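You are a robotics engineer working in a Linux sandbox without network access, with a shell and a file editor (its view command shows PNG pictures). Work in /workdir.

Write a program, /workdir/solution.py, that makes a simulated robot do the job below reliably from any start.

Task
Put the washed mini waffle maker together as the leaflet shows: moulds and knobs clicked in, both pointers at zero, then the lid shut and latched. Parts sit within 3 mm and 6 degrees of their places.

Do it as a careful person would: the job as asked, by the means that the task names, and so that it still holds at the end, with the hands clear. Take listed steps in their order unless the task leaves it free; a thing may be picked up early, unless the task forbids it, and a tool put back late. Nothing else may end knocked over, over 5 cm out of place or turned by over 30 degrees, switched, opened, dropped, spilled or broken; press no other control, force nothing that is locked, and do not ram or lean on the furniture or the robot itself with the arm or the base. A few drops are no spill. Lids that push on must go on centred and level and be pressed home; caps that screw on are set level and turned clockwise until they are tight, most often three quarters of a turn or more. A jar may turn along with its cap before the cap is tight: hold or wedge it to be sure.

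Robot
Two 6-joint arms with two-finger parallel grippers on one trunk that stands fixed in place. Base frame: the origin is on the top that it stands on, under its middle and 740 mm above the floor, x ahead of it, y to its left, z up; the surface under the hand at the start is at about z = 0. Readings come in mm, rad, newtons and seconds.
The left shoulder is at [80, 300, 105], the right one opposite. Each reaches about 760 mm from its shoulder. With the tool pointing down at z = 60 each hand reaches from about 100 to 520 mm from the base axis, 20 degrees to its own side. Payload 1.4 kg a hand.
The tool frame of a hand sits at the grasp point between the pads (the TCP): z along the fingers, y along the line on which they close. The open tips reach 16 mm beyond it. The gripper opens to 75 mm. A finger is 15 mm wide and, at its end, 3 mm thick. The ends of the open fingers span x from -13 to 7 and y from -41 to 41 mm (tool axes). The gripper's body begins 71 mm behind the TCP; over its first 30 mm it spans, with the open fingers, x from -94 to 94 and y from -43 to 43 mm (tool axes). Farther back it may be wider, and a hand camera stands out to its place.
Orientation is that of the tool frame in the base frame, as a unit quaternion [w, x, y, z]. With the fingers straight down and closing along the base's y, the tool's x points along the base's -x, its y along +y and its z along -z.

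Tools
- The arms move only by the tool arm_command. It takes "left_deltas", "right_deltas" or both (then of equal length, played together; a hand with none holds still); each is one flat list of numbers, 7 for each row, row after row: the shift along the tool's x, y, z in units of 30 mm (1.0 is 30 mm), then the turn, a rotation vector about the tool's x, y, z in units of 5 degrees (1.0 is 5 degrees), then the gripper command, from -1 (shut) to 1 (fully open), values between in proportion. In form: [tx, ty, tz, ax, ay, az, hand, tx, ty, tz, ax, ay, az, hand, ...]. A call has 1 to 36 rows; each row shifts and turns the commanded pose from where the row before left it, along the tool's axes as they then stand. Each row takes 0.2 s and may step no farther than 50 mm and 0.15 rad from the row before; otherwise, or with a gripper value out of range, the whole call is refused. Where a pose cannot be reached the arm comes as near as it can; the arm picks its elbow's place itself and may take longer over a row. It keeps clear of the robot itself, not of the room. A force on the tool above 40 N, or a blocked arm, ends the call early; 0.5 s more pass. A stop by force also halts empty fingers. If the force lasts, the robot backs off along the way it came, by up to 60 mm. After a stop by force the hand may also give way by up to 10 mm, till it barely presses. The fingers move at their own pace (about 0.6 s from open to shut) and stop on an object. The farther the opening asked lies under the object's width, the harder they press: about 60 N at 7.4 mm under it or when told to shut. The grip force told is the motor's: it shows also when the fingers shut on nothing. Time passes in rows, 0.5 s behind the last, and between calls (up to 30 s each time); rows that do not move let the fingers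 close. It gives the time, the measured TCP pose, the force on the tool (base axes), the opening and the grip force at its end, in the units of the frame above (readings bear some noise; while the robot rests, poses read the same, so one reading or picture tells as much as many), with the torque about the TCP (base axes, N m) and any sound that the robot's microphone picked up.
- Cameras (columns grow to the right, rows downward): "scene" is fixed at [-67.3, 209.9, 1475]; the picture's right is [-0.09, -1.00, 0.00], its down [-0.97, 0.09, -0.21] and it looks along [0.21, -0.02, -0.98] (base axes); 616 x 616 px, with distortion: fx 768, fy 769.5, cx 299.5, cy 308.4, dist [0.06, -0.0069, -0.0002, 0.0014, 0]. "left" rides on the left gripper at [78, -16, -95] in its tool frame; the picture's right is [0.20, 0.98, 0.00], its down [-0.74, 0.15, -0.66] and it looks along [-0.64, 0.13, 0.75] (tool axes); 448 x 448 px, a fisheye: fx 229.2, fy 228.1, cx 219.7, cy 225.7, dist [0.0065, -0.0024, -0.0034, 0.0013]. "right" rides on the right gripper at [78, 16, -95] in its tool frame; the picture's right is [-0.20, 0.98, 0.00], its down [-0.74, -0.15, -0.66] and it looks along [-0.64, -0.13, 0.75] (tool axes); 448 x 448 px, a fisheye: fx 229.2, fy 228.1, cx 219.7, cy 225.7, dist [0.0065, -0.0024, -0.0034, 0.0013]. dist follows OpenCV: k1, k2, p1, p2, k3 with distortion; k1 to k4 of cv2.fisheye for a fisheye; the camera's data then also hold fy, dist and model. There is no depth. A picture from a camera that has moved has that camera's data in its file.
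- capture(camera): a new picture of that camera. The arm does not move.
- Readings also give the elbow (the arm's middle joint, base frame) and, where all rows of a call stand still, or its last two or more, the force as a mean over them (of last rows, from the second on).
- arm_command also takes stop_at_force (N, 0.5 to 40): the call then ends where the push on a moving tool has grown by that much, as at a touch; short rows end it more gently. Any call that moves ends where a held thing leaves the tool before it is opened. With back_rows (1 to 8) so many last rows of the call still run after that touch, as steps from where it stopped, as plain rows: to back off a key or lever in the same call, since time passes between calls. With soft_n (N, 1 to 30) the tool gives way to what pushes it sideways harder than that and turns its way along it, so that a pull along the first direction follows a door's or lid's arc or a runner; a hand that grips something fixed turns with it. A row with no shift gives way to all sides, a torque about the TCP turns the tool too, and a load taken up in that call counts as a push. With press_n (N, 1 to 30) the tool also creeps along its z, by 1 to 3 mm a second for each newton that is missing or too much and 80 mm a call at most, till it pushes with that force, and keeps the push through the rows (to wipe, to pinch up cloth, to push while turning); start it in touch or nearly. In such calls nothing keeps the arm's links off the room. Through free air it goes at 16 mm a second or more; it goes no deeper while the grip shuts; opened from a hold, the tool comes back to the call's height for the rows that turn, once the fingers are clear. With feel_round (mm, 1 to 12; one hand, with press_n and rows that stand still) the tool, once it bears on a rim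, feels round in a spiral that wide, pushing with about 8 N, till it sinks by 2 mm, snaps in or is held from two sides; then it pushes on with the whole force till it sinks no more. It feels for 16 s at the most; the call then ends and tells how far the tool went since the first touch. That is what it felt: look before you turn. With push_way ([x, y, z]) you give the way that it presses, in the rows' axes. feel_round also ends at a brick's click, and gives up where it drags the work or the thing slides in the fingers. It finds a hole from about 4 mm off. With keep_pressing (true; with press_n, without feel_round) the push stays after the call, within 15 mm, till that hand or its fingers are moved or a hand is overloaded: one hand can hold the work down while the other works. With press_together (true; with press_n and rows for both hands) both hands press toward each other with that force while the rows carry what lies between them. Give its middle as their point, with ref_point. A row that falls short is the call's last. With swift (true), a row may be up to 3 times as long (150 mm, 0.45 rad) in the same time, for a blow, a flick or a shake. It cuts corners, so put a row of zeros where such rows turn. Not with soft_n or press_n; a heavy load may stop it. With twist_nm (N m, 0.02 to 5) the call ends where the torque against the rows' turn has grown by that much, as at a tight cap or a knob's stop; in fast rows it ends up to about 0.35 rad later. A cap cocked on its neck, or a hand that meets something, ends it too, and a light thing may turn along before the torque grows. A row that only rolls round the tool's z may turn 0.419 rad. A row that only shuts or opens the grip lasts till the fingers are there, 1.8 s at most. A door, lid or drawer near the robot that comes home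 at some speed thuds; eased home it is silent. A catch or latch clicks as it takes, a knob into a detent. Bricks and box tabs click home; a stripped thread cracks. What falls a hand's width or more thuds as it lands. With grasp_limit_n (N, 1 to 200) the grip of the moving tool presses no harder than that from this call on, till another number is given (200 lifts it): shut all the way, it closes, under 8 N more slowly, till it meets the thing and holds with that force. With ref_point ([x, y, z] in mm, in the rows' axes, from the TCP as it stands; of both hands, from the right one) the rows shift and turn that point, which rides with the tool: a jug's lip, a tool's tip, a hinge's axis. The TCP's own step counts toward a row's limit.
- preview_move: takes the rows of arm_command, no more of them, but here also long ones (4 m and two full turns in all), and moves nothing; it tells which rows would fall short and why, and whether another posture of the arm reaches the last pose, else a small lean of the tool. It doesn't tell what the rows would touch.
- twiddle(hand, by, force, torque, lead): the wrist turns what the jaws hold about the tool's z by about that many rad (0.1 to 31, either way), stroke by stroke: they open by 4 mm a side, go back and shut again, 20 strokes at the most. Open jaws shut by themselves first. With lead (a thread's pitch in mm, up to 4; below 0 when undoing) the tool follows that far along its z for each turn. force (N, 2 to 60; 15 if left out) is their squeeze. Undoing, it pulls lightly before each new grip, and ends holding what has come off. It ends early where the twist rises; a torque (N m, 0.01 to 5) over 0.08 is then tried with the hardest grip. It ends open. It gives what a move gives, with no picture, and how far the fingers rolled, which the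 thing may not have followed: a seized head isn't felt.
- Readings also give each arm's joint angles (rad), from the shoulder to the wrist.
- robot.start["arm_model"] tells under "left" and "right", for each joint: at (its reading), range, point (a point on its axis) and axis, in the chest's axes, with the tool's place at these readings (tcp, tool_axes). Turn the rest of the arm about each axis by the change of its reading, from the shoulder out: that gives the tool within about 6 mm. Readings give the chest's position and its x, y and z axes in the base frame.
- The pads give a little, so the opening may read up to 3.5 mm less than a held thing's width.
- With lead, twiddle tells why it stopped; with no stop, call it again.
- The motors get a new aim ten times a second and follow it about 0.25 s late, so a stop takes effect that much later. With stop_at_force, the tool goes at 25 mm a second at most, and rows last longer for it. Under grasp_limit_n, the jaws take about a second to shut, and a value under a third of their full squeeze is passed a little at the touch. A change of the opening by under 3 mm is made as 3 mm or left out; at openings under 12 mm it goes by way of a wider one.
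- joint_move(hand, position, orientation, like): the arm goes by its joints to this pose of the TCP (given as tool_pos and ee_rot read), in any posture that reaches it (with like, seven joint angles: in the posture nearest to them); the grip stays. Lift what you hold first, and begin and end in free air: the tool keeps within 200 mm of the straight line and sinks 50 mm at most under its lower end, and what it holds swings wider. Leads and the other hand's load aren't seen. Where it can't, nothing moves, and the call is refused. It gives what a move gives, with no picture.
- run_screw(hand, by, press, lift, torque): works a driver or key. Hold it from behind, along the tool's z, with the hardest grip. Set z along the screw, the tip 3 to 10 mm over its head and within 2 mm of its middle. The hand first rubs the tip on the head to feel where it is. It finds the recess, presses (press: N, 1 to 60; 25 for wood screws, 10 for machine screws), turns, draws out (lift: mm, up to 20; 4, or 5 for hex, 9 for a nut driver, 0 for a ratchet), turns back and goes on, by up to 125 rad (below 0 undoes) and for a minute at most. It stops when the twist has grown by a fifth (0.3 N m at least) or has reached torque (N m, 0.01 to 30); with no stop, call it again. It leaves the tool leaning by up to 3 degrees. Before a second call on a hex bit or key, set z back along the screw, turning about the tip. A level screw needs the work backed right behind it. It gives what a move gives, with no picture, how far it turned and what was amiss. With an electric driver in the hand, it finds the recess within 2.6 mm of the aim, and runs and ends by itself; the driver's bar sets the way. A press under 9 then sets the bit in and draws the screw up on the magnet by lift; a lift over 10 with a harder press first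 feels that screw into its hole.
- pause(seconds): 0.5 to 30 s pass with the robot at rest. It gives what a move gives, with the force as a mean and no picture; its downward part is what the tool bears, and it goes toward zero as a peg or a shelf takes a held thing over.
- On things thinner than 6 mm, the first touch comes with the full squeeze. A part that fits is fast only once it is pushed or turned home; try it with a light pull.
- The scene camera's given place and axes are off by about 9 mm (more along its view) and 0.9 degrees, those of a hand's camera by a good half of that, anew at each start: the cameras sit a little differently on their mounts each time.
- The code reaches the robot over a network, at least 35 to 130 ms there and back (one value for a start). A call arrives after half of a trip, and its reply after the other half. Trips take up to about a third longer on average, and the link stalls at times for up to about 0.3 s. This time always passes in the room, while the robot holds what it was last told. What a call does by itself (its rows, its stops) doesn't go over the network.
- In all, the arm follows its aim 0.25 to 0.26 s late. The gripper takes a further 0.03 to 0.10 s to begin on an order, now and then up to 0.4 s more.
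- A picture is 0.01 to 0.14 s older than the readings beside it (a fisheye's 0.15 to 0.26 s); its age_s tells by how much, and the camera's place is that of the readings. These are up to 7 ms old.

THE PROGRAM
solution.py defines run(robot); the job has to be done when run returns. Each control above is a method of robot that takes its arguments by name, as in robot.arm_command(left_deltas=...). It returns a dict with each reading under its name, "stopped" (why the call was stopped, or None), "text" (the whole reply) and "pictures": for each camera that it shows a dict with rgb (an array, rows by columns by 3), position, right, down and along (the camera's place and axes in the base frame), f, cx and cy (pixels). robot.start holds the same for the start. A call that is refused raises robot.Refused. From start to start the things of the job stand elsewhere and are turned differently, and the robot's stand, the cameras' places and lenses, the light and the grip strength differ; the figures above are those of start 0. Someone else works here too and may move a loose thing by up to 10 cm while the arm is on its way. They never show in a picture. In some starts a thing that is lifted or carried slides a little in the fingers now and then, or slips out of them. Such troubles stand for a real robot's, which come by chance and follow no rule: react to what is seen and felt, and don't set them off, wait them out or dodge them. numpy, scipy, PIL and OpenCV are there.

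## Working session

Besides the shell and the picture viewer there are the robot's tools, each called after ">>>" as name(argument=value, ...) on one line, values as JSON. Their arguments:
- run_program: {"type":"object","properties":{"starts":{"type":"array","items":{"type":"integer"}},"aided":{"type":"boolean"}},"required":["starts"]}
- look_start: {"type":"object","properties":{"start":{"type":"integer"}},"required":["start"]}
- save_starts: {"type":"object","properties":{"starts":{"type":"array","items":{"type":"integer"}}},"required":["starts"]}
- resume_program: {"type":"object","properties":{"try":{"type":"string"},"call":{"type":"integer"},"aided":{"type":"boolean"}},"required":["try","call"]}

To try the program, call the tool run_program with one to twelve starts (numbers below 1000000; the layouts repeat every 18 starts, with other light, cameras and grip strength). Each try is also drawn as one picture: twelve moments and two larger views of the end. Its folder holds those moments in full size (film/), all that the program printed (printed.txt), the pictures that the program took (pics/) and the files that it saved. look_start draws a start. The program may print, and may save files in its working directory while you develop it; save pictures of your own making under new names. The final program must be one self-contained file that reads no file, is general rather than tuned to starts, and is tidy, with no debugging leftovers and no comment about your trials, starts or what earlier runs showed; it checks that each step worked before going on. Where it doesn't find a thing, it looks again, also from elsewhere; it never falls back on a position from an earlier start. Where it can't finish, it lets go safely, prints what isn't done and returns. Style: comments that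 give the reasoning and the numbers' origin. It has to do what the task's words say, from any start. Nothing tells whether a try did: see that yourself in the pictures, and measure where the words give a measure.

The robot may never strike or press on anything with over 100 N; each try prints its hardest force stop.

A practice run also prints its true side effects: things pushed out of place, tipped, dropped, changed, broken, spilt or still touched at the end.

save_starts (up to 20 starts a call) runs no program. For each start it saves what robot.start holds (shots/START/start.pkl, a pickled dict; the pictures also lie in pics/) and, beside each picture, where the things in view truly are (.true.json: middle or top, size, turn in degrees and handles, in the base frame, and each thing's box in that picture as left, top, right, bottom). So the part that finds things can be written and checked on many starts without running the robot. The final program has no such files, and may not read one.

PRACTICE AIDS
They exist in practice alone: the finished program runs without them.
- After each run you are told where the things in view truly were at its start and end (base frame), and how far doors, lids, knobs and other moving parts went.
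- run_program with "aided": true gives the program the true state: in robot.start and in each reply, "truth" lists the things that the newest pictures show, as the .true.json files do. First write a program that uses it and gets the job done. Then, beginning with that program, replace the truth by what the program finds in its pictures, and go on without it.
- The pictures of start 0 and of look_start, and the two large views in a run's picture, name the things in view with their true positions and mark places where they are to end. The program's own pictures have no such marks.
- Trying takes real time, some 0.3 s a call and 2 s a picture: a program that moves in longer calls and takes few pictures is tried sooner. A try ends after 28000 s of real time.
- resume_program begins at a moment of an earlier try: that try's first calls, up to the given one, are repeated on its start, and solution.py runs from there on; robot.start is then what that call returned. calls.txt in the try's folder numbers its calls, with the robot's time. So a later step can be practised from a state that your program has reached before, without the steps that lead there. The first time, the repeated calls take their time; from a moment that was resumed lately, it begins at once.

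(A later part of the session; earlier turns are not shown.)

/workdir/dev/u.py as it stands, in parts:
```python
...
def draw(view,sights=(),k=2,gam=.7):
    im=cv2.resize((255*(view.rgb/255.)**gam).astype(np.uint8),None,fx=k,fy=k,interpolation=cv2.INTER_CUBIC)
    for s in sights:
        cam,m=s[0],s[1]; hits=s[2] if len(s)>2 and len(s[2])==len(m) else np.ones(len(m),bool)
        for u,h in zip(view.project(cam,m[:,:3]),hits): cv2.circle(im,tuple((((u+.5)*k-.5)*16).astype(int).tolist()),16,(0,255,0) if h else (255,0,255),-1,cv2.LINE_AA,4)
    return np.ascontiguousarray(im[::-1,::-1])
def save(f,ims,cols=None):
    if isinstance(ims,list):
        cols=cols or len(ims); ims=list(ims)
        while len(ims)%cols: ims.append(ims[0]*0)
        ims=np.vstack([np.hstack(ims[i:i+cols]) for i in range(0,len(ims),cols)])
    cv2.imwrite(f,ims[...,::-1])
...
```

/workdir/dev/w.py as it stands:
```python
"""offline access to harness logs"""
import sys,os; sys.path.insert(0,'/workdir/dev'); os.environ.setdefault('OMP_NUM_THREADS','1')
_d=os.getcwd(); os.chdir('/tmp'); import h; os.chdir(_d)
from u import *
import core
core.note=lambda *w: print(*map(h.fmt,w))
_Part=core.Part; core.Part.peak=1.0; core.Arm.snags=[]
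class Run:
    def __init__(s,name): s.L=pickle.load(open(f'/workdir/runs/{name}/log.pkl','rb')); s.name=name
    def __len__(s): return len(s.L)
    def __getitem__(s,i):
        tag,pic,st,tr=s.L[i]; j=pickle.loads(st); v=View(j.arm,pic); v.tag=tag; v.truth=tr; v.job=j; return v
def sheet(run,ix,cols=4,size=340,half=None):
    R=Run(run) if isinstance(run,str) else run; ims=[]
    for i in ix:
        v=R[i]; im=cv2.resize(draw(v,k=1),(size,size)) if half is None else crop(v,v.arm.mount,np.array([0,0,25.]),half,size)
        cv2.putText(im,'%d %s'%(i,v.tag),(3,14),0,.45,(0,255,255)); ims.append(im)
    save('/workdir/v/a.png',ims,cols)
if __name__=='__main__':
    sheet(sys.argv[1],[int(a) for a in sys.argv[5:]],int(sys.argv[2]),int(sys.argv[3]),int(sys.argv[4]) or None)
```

>>> run_program(starts=[90,92,93,96,99,101,102,105,94,95], aided=true)

```text
start 90: the program ran to its end; ended at 1461 s after 719 calls; force stops 0; side effects: none; picture: runs/041_start90/film.png
truly, at the start (base frame, mm): mini waffle maker middle [382.0, 513.0, 28.0], turned -92.0 degrees; drip trough middle [260.0, 326.0, 8.0], turned -91.0 degrees; drip trough middle [153.0, 271.0, 8.0], turned -58.0 degrees; corner cup middle [180.0, 443.0, 8.0], turned -62.0 degrees; corner cup middle [256.0, 239.0, 8.0], turned -72.0 degrees; corner cup middle [358.0, 185.0, 8.0], turned -87.0 degrees; corner cup middle [485.0, 183.0, 8.0], turned -100.0 degrees; mini mould middle [132.0, 112.0, 7.0], turned -80.0 degrees; mini mould middle [239.0, 34.0, 7.0], turned -120.0 degrees; mini mould middle [416.0, 185.0, 7.0], turned -95.0 degrees; mini mould middle [339.0, 13.0, 7.0], turned -100.0 degrees; mini mould middle [380.0, 90.0, 7.0], turned -81.0 degrees; mini mould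 middle [418.0, 4.0, 7.0], turned -90.0 degrees; mini mould middle [532.0, 89.0, 7.0], turned -96.0 degrees; mini mould middle [520.0, 10.0, 7.0], turned -98.0 degrees; heat knob middle [312.0, 207.0, 9.0], turned -92.0 degrees
truly, at the end (base frame, mm): mini waffle maker middle [382.0, 483.0, 28.0], turned -93.0 degrees; drip trough middle [323.0, 495.0, 44.0], turned -93.0 degrees; corner cup middle [319.0, 437.0, 44.0], turned 46.0 degrees; heat knob middle [280.0, 545.0, 46.0], turned -94.0 degrees; timer knob middle [274.0, 451.0, 46.0], turned -94.0 degrees; raspberry middle [403.0, -170.0, 14.0], turned 63.0 degrees; big waffle middle [358.0, -410.0, 19.0], turned -90.0 degrees; raspberry middle [353.0, -170.0, 14.0], turned -78.0 degrees; breakfast plate middle [358.0, -410.0, 8.0], turned -90.0 degrees; blueberry middle [453.0, -170.0, 12.0], turned 94.0 degrees; raspberry middle [303.0, -170.0, 14.0], turned 141.0 degrees; blueberry middle [403.0, -121.0, 12.0], turned 0.0 degrees; raspberry middle [353.0, -121.0, 14.0], turned -31.0 degrees; fruit dish middle [378.0, -121.0, 6.0], turned -90.0 degrees; blueberry middle [453.0, -121.0, 12.0], turned 141.0 degrees; raspberry middle [253.0, -170.0, 14.0], turned 0.0 degrees
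truly, parts that move: waffle maker lid turns from 0 (shut) to 180 (open) degrees: 180 at the start, -0 to 180 on the way, -0 at the end; lid latch turns from 0 (shut) to 90 (open) degrees: 90 at the start, 90 to 90 on the way, 90 at the end
undone []
real 1571 cpu 108 pics 127

start 92: the program ran to its end; ended at 1768 s after 780 calls; force stops 0; side effects: none; picture: runs/041_start92/film.png
truly, at the start (base frame, mm): mini waffle maker middle [359.0, 398.0, 28.0], turned -81.0 degrees; drip trough middle [169.0, 285.0, 8.0], turned -91.0 degrees; drip trough middle [275.0, 162.0, 8.0], turned -74.0 degrees; corner cup middle [206.0, 182.0, 8.0], turned -66.0 degrees; corner cup middle [123.0, 168.0, 8.0], turned -78.0 degrees; corner cup middle [330.0, 85.0, 8.0], turned -94.0 degrees; corner cup middle [491.0, 65.0, 8.0], turned -102.0 degrees; mini mould middle [140.0, 70.0, 7.0], turned -105.0 degrees; mini mould middle [136.0, -92.0, 7.0], turned -105.0 degrees; mini mould middle [334.0, -15.0, 7.0], turned -93.0 degrees; mini mould middle [249.0, -17.0, 7.0], turned -78.0 degrees; mini mould middle [422.0, 87.0, 7.0], turned -64.0 degrees; mini mould middle [384.0, -99.0, 7.0], turned -103.0 degrees; mini mould middle [567.0, 3.0, 7.0], turned -105.0 degrees; mini mould middle [464.0, -44.0, 7.0], turned -94.0 degrees; heat knob middle [230.0, 94.0, 9.0], turned -95.0 degrees
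truly, at the end (base frame, mm): mini waffle maker middle [350.0, 369.0, 28.0], turned -76.0 degrees; drip trough middle [290.0, 363.0, 44.0], turned -76.0 degrees; drip trough middle [452.0, 403.0, 44.0], turned -76.0 degrees; corner cup middle [275.0, 419.0, 44.0], turned -38.0 degrees; corner cup middle [438.0, 459.0, 44.0], turned -87.0 degrees; corner cup middle [304.0, 307.0, 44.0], turned -35.0 degrees; corner cup middle [467.0, 347.0, 44.0], turned -113.0 degrees; mini mould middle [346.0, 341.0, 43.0], turned -76.0 degrees; mini mould middle [414.0, 358.0, 43.0], turned 14.0 degrees; mini mould middle [329.0, 409.0, 43.0], turned 14.0 degrees; mini mould middle [396.0, 426.0, 43.0], turned 14.0 degrees; mini mould middle [373.0, 230.0, 43.0], turned 14.0 degrees; mini mould middle [441.0, 247.0, 43.0], turned -76.0 degrees; mini mould middle [391.0, 162.0, 43.0], turned -76.0 degrees; mini mould middle [458.0, 179.0, 43.0], turned -76.0 degrees; heat knob middle [222.0, 44.0, 9.0], turned -119.0 degrees
Trying again: the heat knob does not come to rest over its seat
Trying again: the heat knob does not come to rest over its seat
Trying again: the heat knob does not come to rest over its seat
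Trying again: the heat knob does not come to rest over its seat
Trying again: the heat knob does not come to rest over its seat
Trying again: the heat knob does not come to rest over its seat
Trying again: the heat knob does not come to rest over its seat
Stopped: a heat knob could not be put into its seat
undone ['heat knob (1) not seated', 'timer knob (1) not seated', 'lid not shut', 'lid not latched']
real 1862 cpu 180 pics 194

start 93: the program ran to its end; ended at 1486 s after 634 calls; force stops 0; side effects: none; picture: runs/041_start93/film.png
truly, at the start (base frame, mm): mini waffle maker middle [389.0, 508.0, 28.0], turned -93.0 degrees; drip trough middle [265.0, 339.0, 8.0], turned -80.0 degrees; drip trough middle [163.0, 243.0, 8.0], turned -107.0 degrees; corner cup middle [174.0, 451.0, 8.0], turned -64.0 degrees; corner cup middle [223.0, 263.0, 8.0], turned -51.0 degrees; corner cup middle [260.0, 204.0, 8.0], turned -85.0 degrees; corner cup middle [383.0, 216.0, 8.0], turned -79.0 degrees; mini mould middle [145.0, 125.0, 7.0], turned -98.0 degrees; mini mould middle [223.0, 61.0, 7.0], turned -93.0 degrees; mini mould middle [325.0, 80.0, 7.0], turned -91.0 degrees; mini mould middle [334.0, 1.0, 7.0], turned -90.0 degrees; mini mould middle [402.0, 94.0, 7.0], turned -81.0 degrees; mini mould middle [410.0, 2.0, 7.0], turned -93.0 degrees; mini mould middle [501.0, 81.0, 7.0], turned -78.0 degrees; mini mould middle [606.0, 11.0, 7.0], turned -73.0 degrees; heat knob middle [331.0, 168.0, 9.0], turned -61.0 degrees
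truly, at the end (base frame, mm): mini waffle maker middle [390.0, 478.0, 28.0], turned -93.0 degrees; drip trough middle [499.0, 481.0, 44.0], turned -93.0 degrees; drip trough middle [331.0, 491.0, 44.0], turned -93.0 degrees; corner cup middle [328.0, 432.0, 44.0], turned -8.0 degrees; corner cup middle [334.0, 549.0, 44.0], turned -115.0 degrees; corner cup middle [496.0, 423.0, 44.0], turned 0.0 degrees; mini mould middle [438.0, 265.0, 43.0], turned -3.0 degrees; mini mould middle [448.0, 449.0, 43.0], turned -3.0 degrees; mini mould middle [452.0, 519.0, 43.0], turned -4.0 degrees; mini mould middle [378.0, 453.0, 43.0], turned -3.0 degrees; mini mould middle [382.0, 523.0, 43.0], turned -93.0 degrees; mini mould middle [442.0, 335.0, 43.0], turned -93.0 degrees; mini mould middle [372.0, 339.0, 43.0], turned -93.0 degrees; mini mould middle [368.0, 269.0, 43.0], turned -93.0 degrees; heat knob middle [331.0, 168.0, 9.0], turned -61.0 degrees; timer knob middle [246.0, 134.0, 9.0], turned -80.0 degrees
Trying again: the fingers met something over the mould
Trying again: the fingers met something over the mould
Trying again: the fingers met something over the corner cup
Trying again: the fingers closed to 0.0 mm on the corner cup
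Trying again: the fingers met something over the corner cup
Trying again: the fingers met something over the corner cup
Trying again: the fingers met something over the corner cup
Trying again: the fingers met something over the corner cup
Trying again: the left hand stays 27 mm from its aim
Stopped: a corner cup could not be put into its seat
undone ['corner cup (1) not seated', 'heat knob (1) not seated', 'timer knob (1) not seated', 'lid not shut', 'lid not latched']
real 1568 cpu 213 pics 140

start 96: the program ran to its end; ended at 893 s after 343 calls; force stops 0; side effects: none; picture: runs/041_start96/film.png
truly, at the start (base frame, mm): mini waffle maker middle [382.0, 488.0, 28.0], turned -92.0 degrees; drip trough middle [185.0, 434.0, 8.0], turned -89.0 degrees; drip trough middle [146.0, 312.0, 8.0], turned -88.0 degrees; corner cup middle [226.0, 325.0, 8.0], turned -70.0 degrees; corner cup middle [163.0, 203.0, 8.0], turned -56.0 degrees; corner cup middle [257.0, 243.0, 8.0], turned -62.0 degrees; corner cup middle [485.0, 194.0, 8.0], turned -94.0 degrees; mini mould middle [264.0, 93.0, 7.0], turned -90.0 degrees; mini mould middle [132.0, 120.0, 7.0], turned -101.0 degrees; mini mould middle [409.0, 163.0, 7.0], turned -99.0 degrees; mini mould middle [327.0, 10.0, 7.0], turned -82.0 degrees; mini mould middle [383.0, 86.0, 7.0], turned -94.0 degrees; mini mould middle [415.0, 8.0, 7.0], turned -93.0 degrees; mini mould middle [495.0, 99.0, 7.0], turned -87.0 degrees; mini mould middle [584.0, 63.0, 7.0], turned -76.0 degrees; heat knob middle [229.0, 187.0, 9.0], turned -72.0 degrees
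truly, at the end (base frame, mm): mini waffle maker middle [381.0, 488.0, 28.0], turned -92.0 degrees; drip trough middle [489.0, 493.0, 44.0], turned -91.0 degrees; drip trough middle [146.0, 312.0, 8.0], turned -88.0 degrees; corner cup middle [226.0, 325.0, 8.0], turned -70.0 degrees; corner cup middle [163.0, 203.0, 8.0], turned -56.0 degrees; corner cup middle [257.0, 243.0, 8.0], turned -62.0 degrees; corner cup middle [485.0, 194.0, 8.0], turned -94.0 degrees; mini mould middle [372.0, 532.0, 43.0], turned -2.0 degrees; mini mould middle [366.0, 348.0, 43.0], turned -92.0 degrees; mini mould middle [442.0, 530.0, 43.0], turned -2.0 degrees; mini mould middle [369.0, 462.0, 43.0], turned -2.0 degrees; mini mould middle [439.0, 460.0, 43.0], turned -91.0 degrees; mini mould middle [436.0, 346.0, 43.0], turned -92.0 degrees; mini mould middle [434.0, 276.0, 43.0], turned -1.0 degrees; heat knob middle [229.0, 187.0, 9.0], turned -72.0 degrees; timer knob middle [279.0, 150.0, 9.0], turned -83.0 degrees
Trying again: the mould is not seen under the hand
Trying again: the left hand stays 224 mm from its aim
Trying again: the left hand stays 278 mm from its aim
Trying again: the left hand stays 25 mm from its aim
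Trying again: the left arm was stopped: stopped in row 22 (left hand): the arm was blocked (arm near the robot's body); the commanded pose is now the measured one
Trying again: the robot refused a move: row 2 steps farther than a row can; nothing moved
Trying again: the left hand stays 647 mm from its aim
Trying again: the left hand stays 40 mm from its aim
Stopped: a drip trough could not be put into its seat
undone ['drip trough (1) not seated', 'corner cup (4) not seated', 'heat knob (1) not seated', 'timer knob (1) not seated', 'lid not shut', 'lid not latched']
real 1073 cpu 172 pics 63

start 99: the program ran to its end; ended at 1512 s after 731 calls; force stops 2, the hardest at 40 N; side effects: none; picture: runs/041_start99/film.png
truly, at the start (base frame, mm): mini waffle maker middle [373.0, 486.0, 28.0], turned -92.0 degrees; drip trough middle [174.0, 448.0, 8.0], turned -115.0 degrees; drip trough middle [158.0, 309.0, 8.0], turned -94.0 degrees; corner cup middle [212.0, 331.0, 8.0], turned -88.0 degrees; corner cup middle [238.0, 246.0, 8.0], turned -127.0 degrees; corner cup middle [339.0, 144.0, 8.0], turned -96.0 degrees; corner cup middle [498.0, 189.0, 8.0], turned -93.0 degrees; mini mould middle [150.0, 134.0, 7.0], turned -62.0 degrees; mini mould middle [161.0, 19.0, 7.0], turned -66.0 degrees; mini mould middle [276.0, 79.0, 7.0], turned -96.0 degrees; mini mould middle [288.0, 5.0, 7.0], turned -93.0 degrees; mini mould middle [407.0, 139.0, 7.0], turned -116.0 degrees; mini mould middle [399.0, 45.0, 7.0], turned -113.0 degrees; mini mould middle [582.0, 121.0, 7.0], turned -104.0 degrees; mini mould middle [569.0, 28.0, 7.0], turned -120.0 degrees; heat knob middle [183.0, 206.0, 9.0], turned -118.0 degrees
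truly, at the end (base frame, mm): mini waffle maker middle [373.0, 471.0, 28.0], turned -97.0 degrees; drip trough middle [315.0, 487.0, 44.0], turned -97.0 degrees; heat knob middle [274.0, 539.0, 46.0], turned -99.0 degrees; timer knob middle [263.0, 446.0, 46.0], turned -98.0 degrees; big waffle middle [358.0, -410.0, 19.0], turned -90.0 degrees; raspberry middle [403.0, -170.0, 14.0], turned 63.0 degrees; raspberry middle [353.0, -170.0, 14.0], turned -78.0 degrees; breakfast plate middle [358.0, -410.0, 8.0], turned -90.0 degrees; blueberry middle [453.0, -170.0, 12.0], turned 94.0 degrees; raspberry middle [303.0, -170.0, 14.0], turned 141.0 degrees; blueberry middle [403.0, -121.0, 12.0], turned 0.0 degrees; raspberry middle [353.0, -121.0, 14.0], turned -31.0 degrees; fruit dish middle [378.0, -121.0, 6.0], turned -90.0 degrees; blueberry middle [453.0, -121.0, 12.0], turned 141.0 degrees; raspberry middle [253.0, -170.0, 14.0], turned 0.0 degrees; raspberry middle [303.0, -121.0, 14.0], turned -172.0 degrees
truly, parts that move: waffle maker lid turns from 0 (shut) to 180 (open) degrees: 180 at the start, -0 to 180 on the way, -0 at the end; lid latch turns from 0 (shut) to 90 (open) degrees: 90 at the start, 90 to 90 on the way, 90 at the end
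Trying again: the fingers met something over the drip trough
undone []
real 1694 cpu 141 pics 129

start 101: the program ran to its end; ended at 2222 s after 1084 calls; force stops 2, the hardest at 40 N; side effects: none; picture: runs/041_start101/film.png
truly, at the start (base frame, mm): mini waffle maker middle [388.0, 477.0, 28.0], turned -92.0 degrees; drip trough middle [202.0, 415.0, 8.0], turned -98.0 degrees; drip trough middle [261.0, 221.0, 8.0], turned -92.0 degrees; corner cup middle [139.0, 417.0, 8.0], turned -118.0 degrees; corner cup middle [175.0, 299.0, 8.0], turned -110.0 degrees; corner cup middle [373.0, 187.0, 8.0], turned -101.0 degrees; corner cup middle [446.0, 165.0, 8.0], turned -111.0 degrees; mini mould middle [208.0, 92.0, 7.0], turned -82.0 degrees; mini mould middle [196.0, 14.0, 7.0], turned -97.0 degrees; mini mould middle [337.0, 77.0, 7.0], turned -99.0 degrees; mini mould middle [333.0, 4.0, 7.0], turned -90.0 degrees; mini mould middle [432.0, 83.0, 7.0], turned -88.0 degrees; mini mould middle [423.0, 7.0, 7.0], turned -91.0 degrees; mini mould middle [625.0, 100.0, 7.0], turned -101.0 degrees; mini mould middle [537.0, 71.0, 7.0], turned -124.0 degrees; heat knob middle [215.0, 184.0, 9.0], turned -100.0 degrees
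truly, at the end (base frame, mm): mini waffle maker middle [391.0, 471.0, 28.0], turned -96.0 degrees; drip trough middle [332.0, 485.0, 44.0], turned -96.0 degrees; drip trough middle [552.0, 400.0, 33.0], turned 0.0 degrees; corner cup middle [326.0, 428.0, 44.0], turned -134.0 degrees; heat knob middle [291.0, 536.0, 46.0], turned -96.0 degrees; timer knob middle [281.0, 443.0, 46.0], turned -96.0 degrees; big waffle middle [358.0, -410.0, 19.0], turned -90.0 degrees; raspberry middle [403.0, -170.0, 14.0], turned 63.0 degrees; raspberry middle [353.0, -170.0, 14.0], turned -78.0 degrees; breakfast plate middle [358.0, -410.0, 8.0], turned -90.0 degrees; blueberry middle [453.0, -170.0, 12.0], turned 94.0 degrees; raspberry middle [303.0, -170.0, 14.0], turned 141.0 degrees; blueberry middle [403.0, -121.0, 12.0], turned 0.0 degrees; raspberry middle [353.0, -121.0, 14.0], turned -31.0 degrees; fruit dish middle [378.0, -121.0, 6.0], turned -90.0 degrees; blueberry middle [453.0, -121.0, 12.0], turned 141.0 degrees
truly, parts that move: waffle maker lid turns from 0 (shut) to 180 (open) degrees: 180 at the start, -0 to 180 on the way, -0 at the end; lid latch turns from 0 (shut) to 90 (open) degrees: 90 at the start, 90 to 90 on the way, 90 at the end
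Trying again: the fingers met something over the mould
Trying again: the corner cup does not sit right
Trying again: the corner cup does not sit right
undone []
real 2210 cpu 190 pics 193

start 102: the program ran to its end; ended at 954 s after 369 calls; force stops 0; side effects: none; picture: runs/041_start102/film.png
truly, at the start (base frame, mm): mini waffle maker middle [367.0, 491.0, 28.0], turned -77.0 degrees; drip trough middle [267.0, 327.0, 8.0], turned -90.0 degrees; drip trough middle [157.0, 322.0, 8.0], turned -104.0 degrees; corner cup middle [138.0, 447.0, 8.0], turned -83.0 degrees; corner cup middle [205.0, 229.0, 8.0], turned -109.0 degrees; corner cup middle [358.0, 196.0, 8.0], turned -115.0 degrees; corner cup middle [467.0, 193.0, 8.0], turned -111.0 degrees; mini mould middle [128.0, 160.0, 7.0], turned -66.0 degrees; mini mould middle [188.0, 54.0, 7.0], turned -79.0 degrees; mini mould middle [304.0, 86.0, 7.0], turned -105.0 degrees; mini mould middle [344.0, -1.0, 7.0], turned -93.0 degrees; mini mould middle [411.0, 97.0, 7.0], turned -101.0 degrees; mini mould middle [416.0, 17.0, 7.0], turned -89.0 degrees; mini mould middle [489.0, 90.0, 7.0], turned -97.0 degrees; mini mould middle [602.0, 18.0, 7.0], turned -81.0 degrees; heat knob middle [211.0, 156.0, 9.0], turned -96.0 degrees
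truly, at the end (base frame, mm): mini waffle maker middle [367.0, 491.0, 28.0], turned -77.0 degrees; drip trough middle [267.0, 327.0, 8.0], turned -90.0 degrees; drip trough middle [157.0, 322.0, 8.0], turned -104.0 degrees; corner cup middle [138.0, 447.0, 8.0], turned -83.0 degrees; corner cup middle [205.0, 229.0, 8.0], turned -109.0 degrees; corner cup middle [358.0, 196.0, 8.0], turned -115.0 degrees; corner cup middle [467.0, 193.0, 8.0], turned -111.0 degrees; mini mould middle [329.0, 231.0, 25.0], turned -66.0 degrees; mini mould middle [431.0, 478.0, 43.0], turned 13.0 degrees; mini mould middle [415.0, 546.0, 43.0], turned -77.0 degrees; mini mould middle [363.0, 462.0, 43.0], turned 13.0 degrees; mini mould middle [347.0, 530.0, 43.0], turned -77.0 degrees; mini mould middle [457.0, 367.0, 43.0], turned -77.0 degrees; mini mould middle [472.0, 299.0, 43.0], turned -77.0 degrees; mini mould middle [388.0, 351.0, 43.0], turned 14.0 degrees; heat knob middle [211.0, 156.0, 9.0], turned -96.0 degrees
Trying again: the mould has shifted in the fingers
Trying again: the left arm was stopped: stopped in row 22 (left hand): the held thing left the tool; the commanded pose is now the measured one
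Stopped: a mould could not be put into its seat
undone ['mould (1) not seated', 'drip trough (2) not seated', 'corner cup (4) not seated', 'heat knob (1) not seated', 'timer knob (1) not seated', 'lid not shut', 'lid not latched']
real 1143 cpu 206 pics 101

start 105: the program ran to its end; ended at 1371 s after 682 calls; force stops 0; side effects: none; picture: runs/041_start105/film.png
truly, at the start (base frame, mm): mini waffle maker middle [352.0, 510.0, 28.0], turned -84.0 degrees; drip trough middle [168.0, 452.0, 8.0], turned -83.0 degrees; drip trough middle [263.0, 247.0, 8.0], turned -92.0 degrees; corner cup middle [175.0, 386.0, 8.0], turned -84.0 degrees; corner cup middle [326.0, 122.0, 8.0], turned -110.0 degrees; corner cup middle [473.0, 158.0, 8.0], turned -74.0 degrees; mini mould middle [156.0, 132.0, 7.0], turned -91.0 degrees; mini mould middle [216.0, 8.0, 7.0], turned -55.0 degrees; mini mould middle [400.0, 195.0, 7.0], turned -110.0 degrees; mini mould middle [315.0, 41.0, 7.0], turned -99.0 degrees; mini mould middle [421.0, 90.0, 7.0], turned -96.0 degrees; mini mould middle [409.0, 3.0, 7.0], turned -81.0 degrees; mini mould middle [509.0, 79.0, 7.0], turned -85.0 degrees; mini mould middle [612.0, 3.0, 7.0], turned -119.0 degrees; heat knob middle [154.0, 250.0, 9.0], turned -119.0 degrees; timer knob middle [251.0, 146.0, 9.0], turned -119.0 degrees
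truly, at the end (base frame, mm): mini waffle maker middle [360.0, 474.0, 28.0], turned -92.0 degrees; drip trough middle [300.0, 484.0, 44.0], turned -93.0 degrees; corner cup middle [298.0, 427.0, 44.0], turned 68.0 degrees; heat knob middle [256.0, 533.0, 46.0], turned -93.0 degrees; timer knob middle [253.0, 439.0, 46.0], turned -93.0 degrees; big waffle middle [358.0, -410.0, 19.0], turned -90.0 degrees; raspberry middle [403.0, -170.0, 14.0], turned 63.0 degrees; raspberry middle [353.0, -170.0, 14.0], turned -78.0 degrees; breakfast plate middle [358.0, -410.0, 8.0], turned -90.0 degrees; blueberry middle [453.0, -170.0, 12.0], turned 94.0 degrees; raspberry middle [303.0, -170.0, 14.0], turned 141.0 degrees; blueberry middle [403.0, -121.0, 12.0], turned 0.0 degrees; raspberry middle [353.0, -121.0, 14.0], turned -31.0 degrees; fruit dish middle [378.0, -121.0, 6.0], turned -90.0 degrees; blueberry middle [453.0, -121.0, 12.0], turned 141.0 degrees; raspberry middle [253.0, -170.0, 14.0], turned 0.0 degrees
truly, parts that move: waffle maker lid turns from 0 (shut) to 180 (open) degrees: 180 at the start, -0 to 180 on the way, -0 at the end; lid latch turns from 0 (shut) to 90 (open) degrees: 90 at the start, -0 to 90 on the way, -0 at the end
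Trying again: the left arm was stopped: stopped in row 6 (left hand): the held thing left the tool; the commanded pose is now the measured one
Trying again: the fingers met something over the corner cup
undone []
real 1478 cpu 121 pics 121

start 94: the program ran to its end; ended at 1571 s after 730 calls; force stops 0; side effects: none; picture: runs/041_start94/film.png
truly, at the start (base frame, mm): mini waffle maker middle [390.0, 415.0, 28.0], turned -87.0 degrees; drip trough middle [274.0, 220.0, 8.0], turned -91.0 degrees; drip trough middle [281.0, 134.0, 8.0], turned -98.0 degrees; corner cup middle [202.0, 230.0, 8.0], turned -65.0 degrees; corner cup middle [225.0, 130.0, 8.0], turned -58.0 degrees; corner cup middle [442.0, 109.0, 8.0], turned -97.0 degrees; corner cup middle [411.0, 35.0, 8.0], turned -91.0 degrees; mini mould middle [166.0, 36.0, 7.0], turned -93.0 degrees; mini mould middle [155.0, -100.0, 7.0], turned -117.0 degrees; mini mould middle [258.0, -9.0, 7.0], turned -70.0 degrees; mini mould middle [272.0, -102.0, 7.0], turned -91.0 degrees; mini mould middle [430.0, -26.0, 7.0], turned -88.0 degrees; mini mould middle [408.0, -99.0, 7.0], turned -84.0 degrees; mini mould middle [553.0, -19.0, 7.0], turned -93.0 degrees; mini mould middle [518.0, -97.0, 7.0], turned -102.0 degrees; heat knob middle [356.0, 1.0, 9.0], turned -66.0 degrees
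truly, at the end (base frame, mm): mini waffle maker middle [395.0, 385.0, 28.0], turned -91.0 degrees; drip trough middle [335.0, 394.0, 44.0], turned -91.0 degrees; corner cup middle [336.0, 452.0, 44.0], turned -77.0 degrees; corner cup middle [335.0, 336.0, 44.0], turned -60.0 degrees; heat knob middle [290.0, 442.0, 46.0], turned -92.0 degrees; timer knob middle [288.0, 348.0, 46.0], turned -91.0 degrees; raspberry middle [403.0, -270.0, 14.0], turned 63.0 degrees; raspberry middle [353.0, -270.0, 14.0], turned -78.0 degrees; blueberry middle [453.0, -270.0, 12.0], turned 94.0 degrees; blueberry middle [403.0, -221.0, 12.0], turned 0.0 degrees; raspberry middle [353.0, -221.0, 14.0], turned -31.0 degrees; fruit dish middle [378.0, -221.0, 6.0], turned -90.0 degrees; blueberry middle [453.0, -221.0, 12.0], turned 141.0 degrees; raspberry middle [303.0, -270.0, 14.0], turned 141.0 degrees; raspberry middle [303.0, -221.0, 14.0], turned -172.0 degrees; blueberry middle [403.0, -172.0, 12.0], turned 47.0 degrees
Trying again: the knobs of the shut maker are not where they were
Trying again: the knobs of the shut maker are not where they were
Trying again: the knobs of the shut maker are not where they were
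Trying again: the knobs of the shut maker are not where they were
Trying again: the knobs of the shut maker are not where they were
Stopped: the lid could not be shut and latched
undone ['lid not latched']
real 1664 cpu 160 pics 153

start 95: the program ran to its end; ended at 1200 s after 547 calls; force stops 0; side effects: none; picture: runs/041_start95/film.png
truly, at the start (base frame, mm): mini waffle maker middle [361.0, 416.0, 28.0], turned -87.0 degrees; drip trough middle [176.0, 295.0, 8.0], turned -116.0 degrees; drip trough middle [267.0, 146.0, 8.0], turned -86.0 degrees; corner cup middle [254.0, 212.0, 8.0], turned -77.0 degrees; corner cup middle [207.0, 219.0, 8.0], turned -102.0 degrees; corner cup middle [340.0, 63.0, 8.0], turned -117.0 degrees; corner cup middle [423.0, 133.0, 8.0], turned -86.0 degrees; mini mould middle [151.0, -4.0, 7.0], turned -99.0 degrees; mini mould middle [258.0, -98.0, 7.0], turned -93.0 degrees; mini mould middle [240.0, -19.0, 7.0], turned -100.0 degrees; mini mould middle [340.0, -102.0, 7.0], turned -89.0 degrees; mini mould middle [410.0, 50.0, 7.0], turned -111.0 degrees; mini mould middle [428.0, -63.0, 7.0], turned -96.0 degrees; mini mould middle [607.0, 3.0, 7.0], turned -82.0 degrees; mini mould middle [529.0, -82.0, 7.0], turned -105.0 degrees; heat knob middle [190.0, 160.0, 9.0], turned -73.0 degrees
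truly, at the end (base frame, mm): mini waffle maker middle [367.0, 386.0, 28.0], turned -92.0 degrees; drip trough middle [308.0, 396.0, 44.0], turned -92.0 degrees; drip trough middle [475.0, 391.0, 44.0], turned -92.0 degrees; corner cup middle [306.0, 338.0, 44.0], turned -123.0 degrees; corner cup middle [310.0, 453.0, 46.0], turned -132.0 degrees; corner cup middle [473.0, 334.0, 44.0], turned -10.0 degrees; corner cup middle [412.0, 111.0, 8.0], turned -72.0 degrees; mini mould middle [425.0, 358.0, 43.0], turned -1.0 degrees; mini mould middle [355.0, 360.0, 43.0], turned -1.0 degrees; mini mould middle [357.0, 430.0, 43.0], turned -2.0 degrees; mini mould middle [422.0, 244.0, 43.0], turned -1.0 degrees; mini mould middle [427.0, 428.0, 43.0], turned -92.0 degrees; mini mould middle [420.0, 174.0, 43.0], turned -91.0 degrees; mini mould middle [350.0, 176.0, 43.0], turned -91.0 degrees; mini mould middle [352.0, 246.0, 43.0], turned -91.0 degrees; heat knob middle [190.0, 160.0, 9.0], turned -73.0 degrees
Trying again: the corner cup does not sit right
Trying again: the corner cup is not seen under the hand
Trying again: the corner cup is not seen under the hand
Trying again: the corner cup is not seen under the hand
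Trying again: the corner cup is not seen under the hand
Trying again: the corner cup is not seen under the hand
Trying again: the corner cup is not seen under the hand
Stopped: a corner cup could not be put into its seat
undone ['corner cup (2) not seated', 'heat knob (1) not seated', 'timer knob (1) not seated', 'lid not shut', 'lid not latched']
real 1240 cpu 110 pics 108
```

```bash
cd /workdir/dev && for s in 90 99 101 105; do echo == $s; grep -E "lean|SOUND|STOP|FINAL" ../runs/041_start$s/notes.txt | cut -c1-120 | tail -n 22 | grep -v "mini mould"; done; python - <<'E'
from w import *
ims=[]
for s in (90,99,101,105):
    R=Run('041_start%d'%s); v=R[len(R)-1]; ims.append(cv2.resize(draw(v,k=1),(400,400)))
save('/workdir/v/a.png',ims,4)
E
```

```text
== 90
601 p119   FINAL corner cup [319.0, 437.0, 44.0] tilt 0 yaw 46.00
601 p119   FINAL heat knob [280.0, 545.0, 46.0] tilt 0 yaw -94.00
656 p122   SOUND ['heard: thud']
698 p125   lean [-118.3   -0.2   76.9] 12.59 [-7.4 -3.4  0.1]
699 p125   lean [-117.7   -0.4   77. ] 12.10 [-7.9 -2.2  0.9]
700 p125   lean [-117.    -0.5   76.8] 11.88 [-8.9 -1.4  1.8]
701 p125   lean [-116.7   -0.5   76.9] 11.84 [-9.  -2.8  2.8]
702 p125   lean [-116.5   -0.6   76.8] 11.94 [-10.1  -2.6   1.9]
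703 p125   lean [-116.    -0.7   76.9] 12.10 [-8.9 -1.9  4.1]
704 p125   lean [-115.6   -0.6   76.7] 12.05 [-8.  -1.8  4.8]
705 p125   lean [-115.1   -0.7   76.7] 12.27 [-10.8  -1.7   6. ]
706 p125   SOUND ['heard: click']
706 p125   lean [-112.6   -0.6   77.2] 12.89 [-9.  -1.5  7.1]
707 p125   lean [-112.1   -0.8   77.2] 13.00 [-9.1  0.1  9.6]
== 99
569 p119   FINAL corner cup [477.0, 433.0, 44.0] tilt 0 yaw -13.00
569 p119   FINAL corner cup [310.0, 453.0, 44.0] tilt 0 yaw 96.00
569 p119   FINAL heat knob [276.0, 562.0, 46.0] tilt 0 yaw -99.00
667 p124   SOUND ['heard: thud']
711 p127   lean [-118.6    0.3   77.6] 12.65 [-6.5 -1.5  0.8]
712 p127   lean [-118.4    0.3   77.5] 12.14 [-7.9 -0.7  1. ]
713 p127   lean [-117.7    0.2   77.4] 11.74 [-9.3 -2.3  2.4]
714 p127   lean [-117.3    0.2   77.4] 11.65 [-9.7 -1.9  3.9]
715 p127   lean [-116.9    0.2   77.3] 11.76 [-8.5 -0.8  4.1]
716 p127   lean [-116.5    0.2   77.3] 11.76 [-9.1 -1.4  5.8]
717 p127   lean [-116.2    0.3   77.3] 11.87 [-8.8 -0.4  5.9]
718 p127   SOUND ['heard: click']
718 p127   lean [-112.9    0.1   77.6] 12.77 [-10.6  -0.8   8.5]
719 p127   lean [-112.8    0.    77.6] 12.81 [-11.8  -0.2   8.7]
== 101
956 p184   FINAL heat knob [291.0, 536.0, 46.0] tilt 0 yaw -96.00
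1019 p188   SOUND ['heard: thud']
1061 p191   lean [-118.     0.3   77.8] 12.78 [-7.8 -1.1 -0.2]
1062 p191   lean [-117.3    0.3   77.8] 12.11 [-8.1 -1.8  2. ]
1063 p191   lean [-117.     0.3   77.8] 12.00 [-6.5 -0.6  5.1]
1064 p191   lean [-116.7    0.5   77.6] 12.05 [-8.3 -1.3  4.4]
1065 p191   lean [-116.3    0.5   77.6] 12.11 [-8.7  0.9  5.8]
1066 p191   lean [-115.7    0.4   77.8] 12.16 [-9.   1.5  7.7]
1067 p191   lean [-115.4    0.5   77.8] 12.20 [-8.5  2.   8.8]
1068 p191   lean [-115.1    0.7   77.7] 12.20 [-9.7  3.  10.7]
1069 p191   lean [-114.8    0.7   77.8] 12.41 [-10.6   1.7  10.3]
1070 p191   lean [-114.5    0.7   77.7] 12.56 [-10.7   1.9  12.1]
1071 p191   SOUND ['heard: click']
1071 p191   lean [-111.4    0.6   78. ] 13.25 [-11.6   2.2  12. ]
1072 p191   lean [-111.3    0.6   77.9] 13.25 [-12.6   1.9  13.4]
== 105
575 p115   FINAL corner cup [298.0, 427.0, 44.0] tilt 0 yaw 68.00
575 p115   FINAL heat knob [256.0, 533.0, 46.0] tilt 0 yaw -93.00
616 p116   SOUND ['heard: thud']
660 p119   lean [-118.5    0.8   77.2] 12.58 [-6.5 -1.6  0.2]
661 p119   lean [-117.9    0.9   77. ] 11.71 [-8.3 -1.3  1.5]
662 p119   lean [-117.4    1.3   77.1] 11.86 [-8.4  1.1  2. ]
663 p119   lean [-117.1    1.3   77.1] 11.96 [-7.6 -0.9  3. ]
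664 p119   lean [-116.7    1.4   77.1] 11.96 [-10.   -1.4   3.3]
665 p119   lean [-116.2    1.8   77.3] 12.01 [-10.    1.6   4.3]
666 p119   lean [-115.8    1.9   77.3] 12.11 [-10.1   0.3   3.8]
667 p119   lean [-115.1    2.    77.4] 12.27 [-11.8   0.6   4.7]
668 p119   SOUND ['heard: click']
668 p119   lean [-112.1    2.1   77.7] 12.94 [-13.9   2.1   5.8]
669 p119   lean [-112.     2.1   77.8] 13.09 [-13.    1.9   8.1]
```

View /workdir/v/a.png

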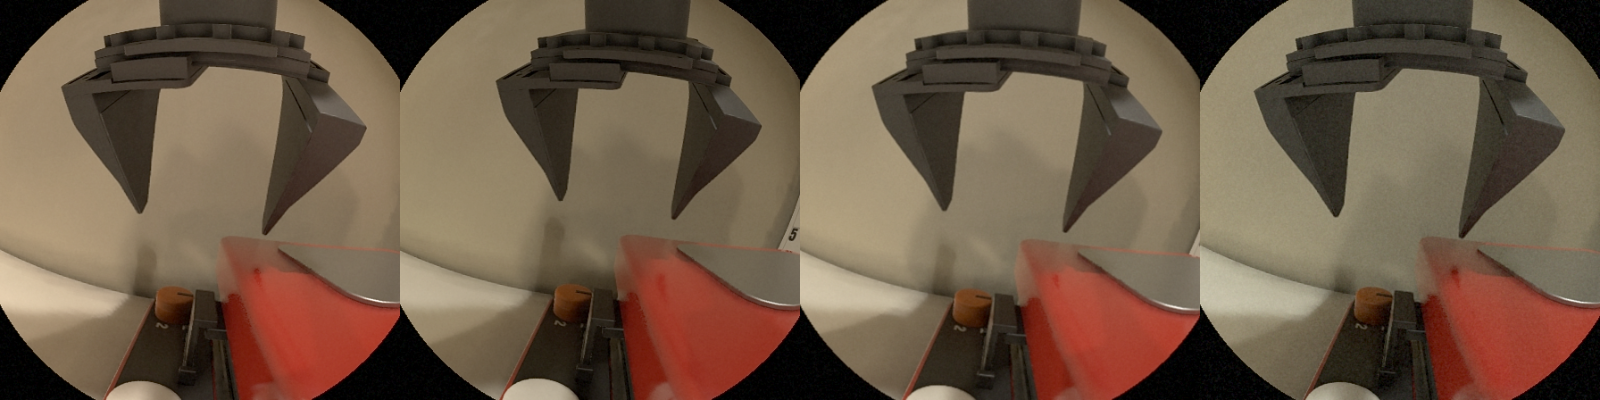

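```bash
cd /workdir; grep -h "FINAL" runs/041_start101/notes.txt
```

```text
956 p184   FINAL mini waffle maker [391.0, 471.0, 28.0] tilt 0 yaw -96.00
956 p184   FINAL drip trough [552.0, 400.0, 33.0] tilt 121 yaw 0.00
956 p184   FINAL corner cup [505.0, 527.0, 44.0] tilt 0 yaw 109.00
956 p184   FINAL corner cup [338.0, 543.0, 44.0] tilt 0 yaw -56.00
956 p184   FINAL corner cup [493.0, 410.0, 44.0] tilt 0 yaw -44.00
956 p184   FINAL mini mould [384.0, 515.0, 43.0] tilt 0 yaw -5.00
956 p184   FINAL mini mould [454.0, 508.0, 43.0] tilt 0 yaw -5.00
956 p184   FINAL mini mould [447.0, 439.0, 43.0] tilt 0 yaw -95.00
956 p184   FINAL mini mould [377.0, 445.0, 43.0] tilt 0 yaw -5.00
956 p184   FINAL mini mould [436.0, 325.0, 43.0] tilt 0 yaw -95.00
956 p184   FINAL mini mould [429.0, 255.0, 43.0] tilt 0 yaw -95.00
956 p184   FINAL mini mould [359.0, 262.0, 43.0] tilt 0 yaw -95.00
956 p184   FINAL mini mould [366.0, 332.0, 43.0] tilt 0 yaw -96.00
956 p184   FINAL heat knob [291.0, 536.0, 46.0] tilt 0 yaw -96.00
```

```bash
cd /workdir && grep -n "" runs/041_start96/notes.txt | tail -n 42 | cut -c1-200; tail -n 75 runs/041_start96/calls.txt | cut -c1-150 | head -60
```

```text
114:256 p50   down [-0.   0.5  1.7  0.3 -0.3  0.2]
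115:257 p50   press 12 [ 0.5  0.5 -1.   0.3 -0.2  0.1] 0
116:258 p50   press 20 [ 1.3  0.3 -2.1  0.3 -0.2  0.1] 0
117:259 p50   press 25 [ 0.8  0.4 -3.5  0.3 -0.3  0.1] 1
118:260 p50     eased [-4.9  1.7  6.2]
119:265 p50 STATE mould t 583.60
120:267 p51 drip trough [84.  0.] from [174.6 441.9] cost 5.23 pitch 10.00
121:270 p52   refit 0.61 31 [ 2.3 -0.6  0.2  0.   0.1  0.9]
122:274 p52   gripped 67.30 [ 0.6 -0.   1.5  0.4 -0.3 -0.1]
123:278 p53   held 0.80 35 4 [-0.5  0.   1.4  0.2 -0.7 -0.9]
124:278 p53   maker 0.83 366 [ 2.6  1.9 -0.5 -0.  -0.4 -0. ] [0.1 0.1 0.1]
125:281 p54   held 0.61 27 4 [-0.  -0.   1.1  0.2  0.5 -0.8]
126:281 p54   maker 0.80 310 [-0.9  0.2 -0.4  0.  -0.4 -0.1] [0.1 0.1 0.1]
127:283 p54   down [ 0.6 -0.6  0.8  0.  -0.1  0. ]
128:288 p55   maker 0.80 351 [ 0.5  0.4  0.2 -0.1 -0.5 -0.1] [0.1 0.1 0.1]
129:288 p55   lie 1.00 0.70 0.46 [-4.  0.  4.]
130:288 p55   TRUE lie [0. 0. 0.] [489.0, 493.0, 44.0] tilt 0 yaw -91.00 [-92.0]
131:288 p55 STATE drip trough t 631.00
132:290 p56 drag [43.8 10.5  0. ]
133:290 p56 hold drip trough [134.6 317.6] 60 [ -3.9   4.7 -41.2]
134:291 p56   TEXT arm_command left hand out of reach, approached as far as the arm can: row 21 (row 21: the arm would meet the robot's body; short by 10.0 mm and 0.052 rad)
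135:293 p56 TROUBLE the left hand stays 224 mm from its aim
136:297 p57 drag [ 30.9 110.8   0. ]
137:297 p57 hold drip trough [135.3 319.1] 36 [ -1.8   6.  -56.5]
138:300 p57 TROUBLE the left hand stays 278 mm from its aim
139:304 p58 drag [-34.9 135.6   0. ]
140:304 p58 hold drip trough [135.6 319.2] 60 [  2.9  12.2 -56.5]
141:306 p58 TROUBLE the left hand stays 25 mm from its aim
142:312 p59 drag [ 31.  110.7   0. ]
143:312 p59 hold drip trough [135.1 319. ] 36 [ -1.8   6.  -56.4]
144:313 p59   STOP stopped in row 22 (left hand): the arm was blocked (arm near the robot's body); the commanded pose is now the measured o
145:313 p59   TEXT arm_command stopped in row 22 (left hand): the arm was blocked (arm near the robot's body); the commanded pose is now the measured one
146:313 p59 TROUBLE the left arm was stopped: stopped in row 22 (left hand): the arm was blocked (arm near the robot's body); the commanded pose is now the measured one
147:317 p60 drag [ 31.1 110.7   0. ]
148:317 p60 hold drip trough [134.9 318.9] 36 [ -1.8   6.  -56.3]
149:321 p60 TROUBLE the robot refused a move: row 2 steps farther than a row can; nothing moved
150:325 p61 drag [43.8 10.5  0. ]
151:325 p61 hold drip trough [134.4 317.6] 60 [ -3.9   4.7 -40.9]
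152:332 p61 TROUBLE the left hand stays 647 mm from its aim
153:336 p62 drag [40.  20.6  0. ]
154:336 p62 hold drip trough [135.2 316.1] 60 [ -1.1   6.  -39.4]
155:338 p62 TROUBLE the left hand stays 40 mm from its aim
268 596.3 s arm_command
269 598.7 s arm_command
270 598.7 s capture
271 601.1 s arm_command
272 603.5 s arm_command
273 605.7 s arm_command
274 608.0 s arm_command
275 614.3 s arm_command
276 615.0 s joint_move
277 617.4 s arm_command
278 617.5 s capture
279 619.9 s arm_command
280 622.3 s arm_command
281 622.4 s capture
282 624.8 s arm_command
283 627.0 s arm_command
284 628.3 s arm_command
285 629.3 s arm_command
286 630.3 s arm_command
287 631.0 s joint_move
288 631.1 s capture
289 637.3 s arm_command
290 637.3 s capture
291 660.6 s arm_command
292 666.5 s arm_command
293 667.3 s joint_move
294 668.6 s arm_command
295 669.4 s joint_move
296 675.3 s arm_command
297 675.4 s capture
298 694.8 s arm_command
299 701.2 s arm_command
300 701.9 s joint_move
301 703.3 s arm_command
302 704.1 s joint_move
303 710.2 s arm_command
304 710.3 s capture
305 731.4 s arm_command
306 732.1 s joint_move
307 733.3 s arm_command
308 734.2 s arm_command
309 735.2 s arm_command
310 736.0 s joint_move
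311 742.1 s arm_command
312 742.1 s capture
313 761.2 s arm_command
314 762.6 s arm_command
315 763.6 s joint_move
316 769.7 s arm_command
317 769.7 s capture
318 792.2 s arm_command
319 793.0 s arm_command
320 800.7 s arm_command
321 802.2 s arm_command
322 803.0 s joint_move
323 809.3 s arm_command
324 809.4 s capture
325 832.4 s arm_command
326 833.2 s arm_command
327 840.1 s arm_command
```

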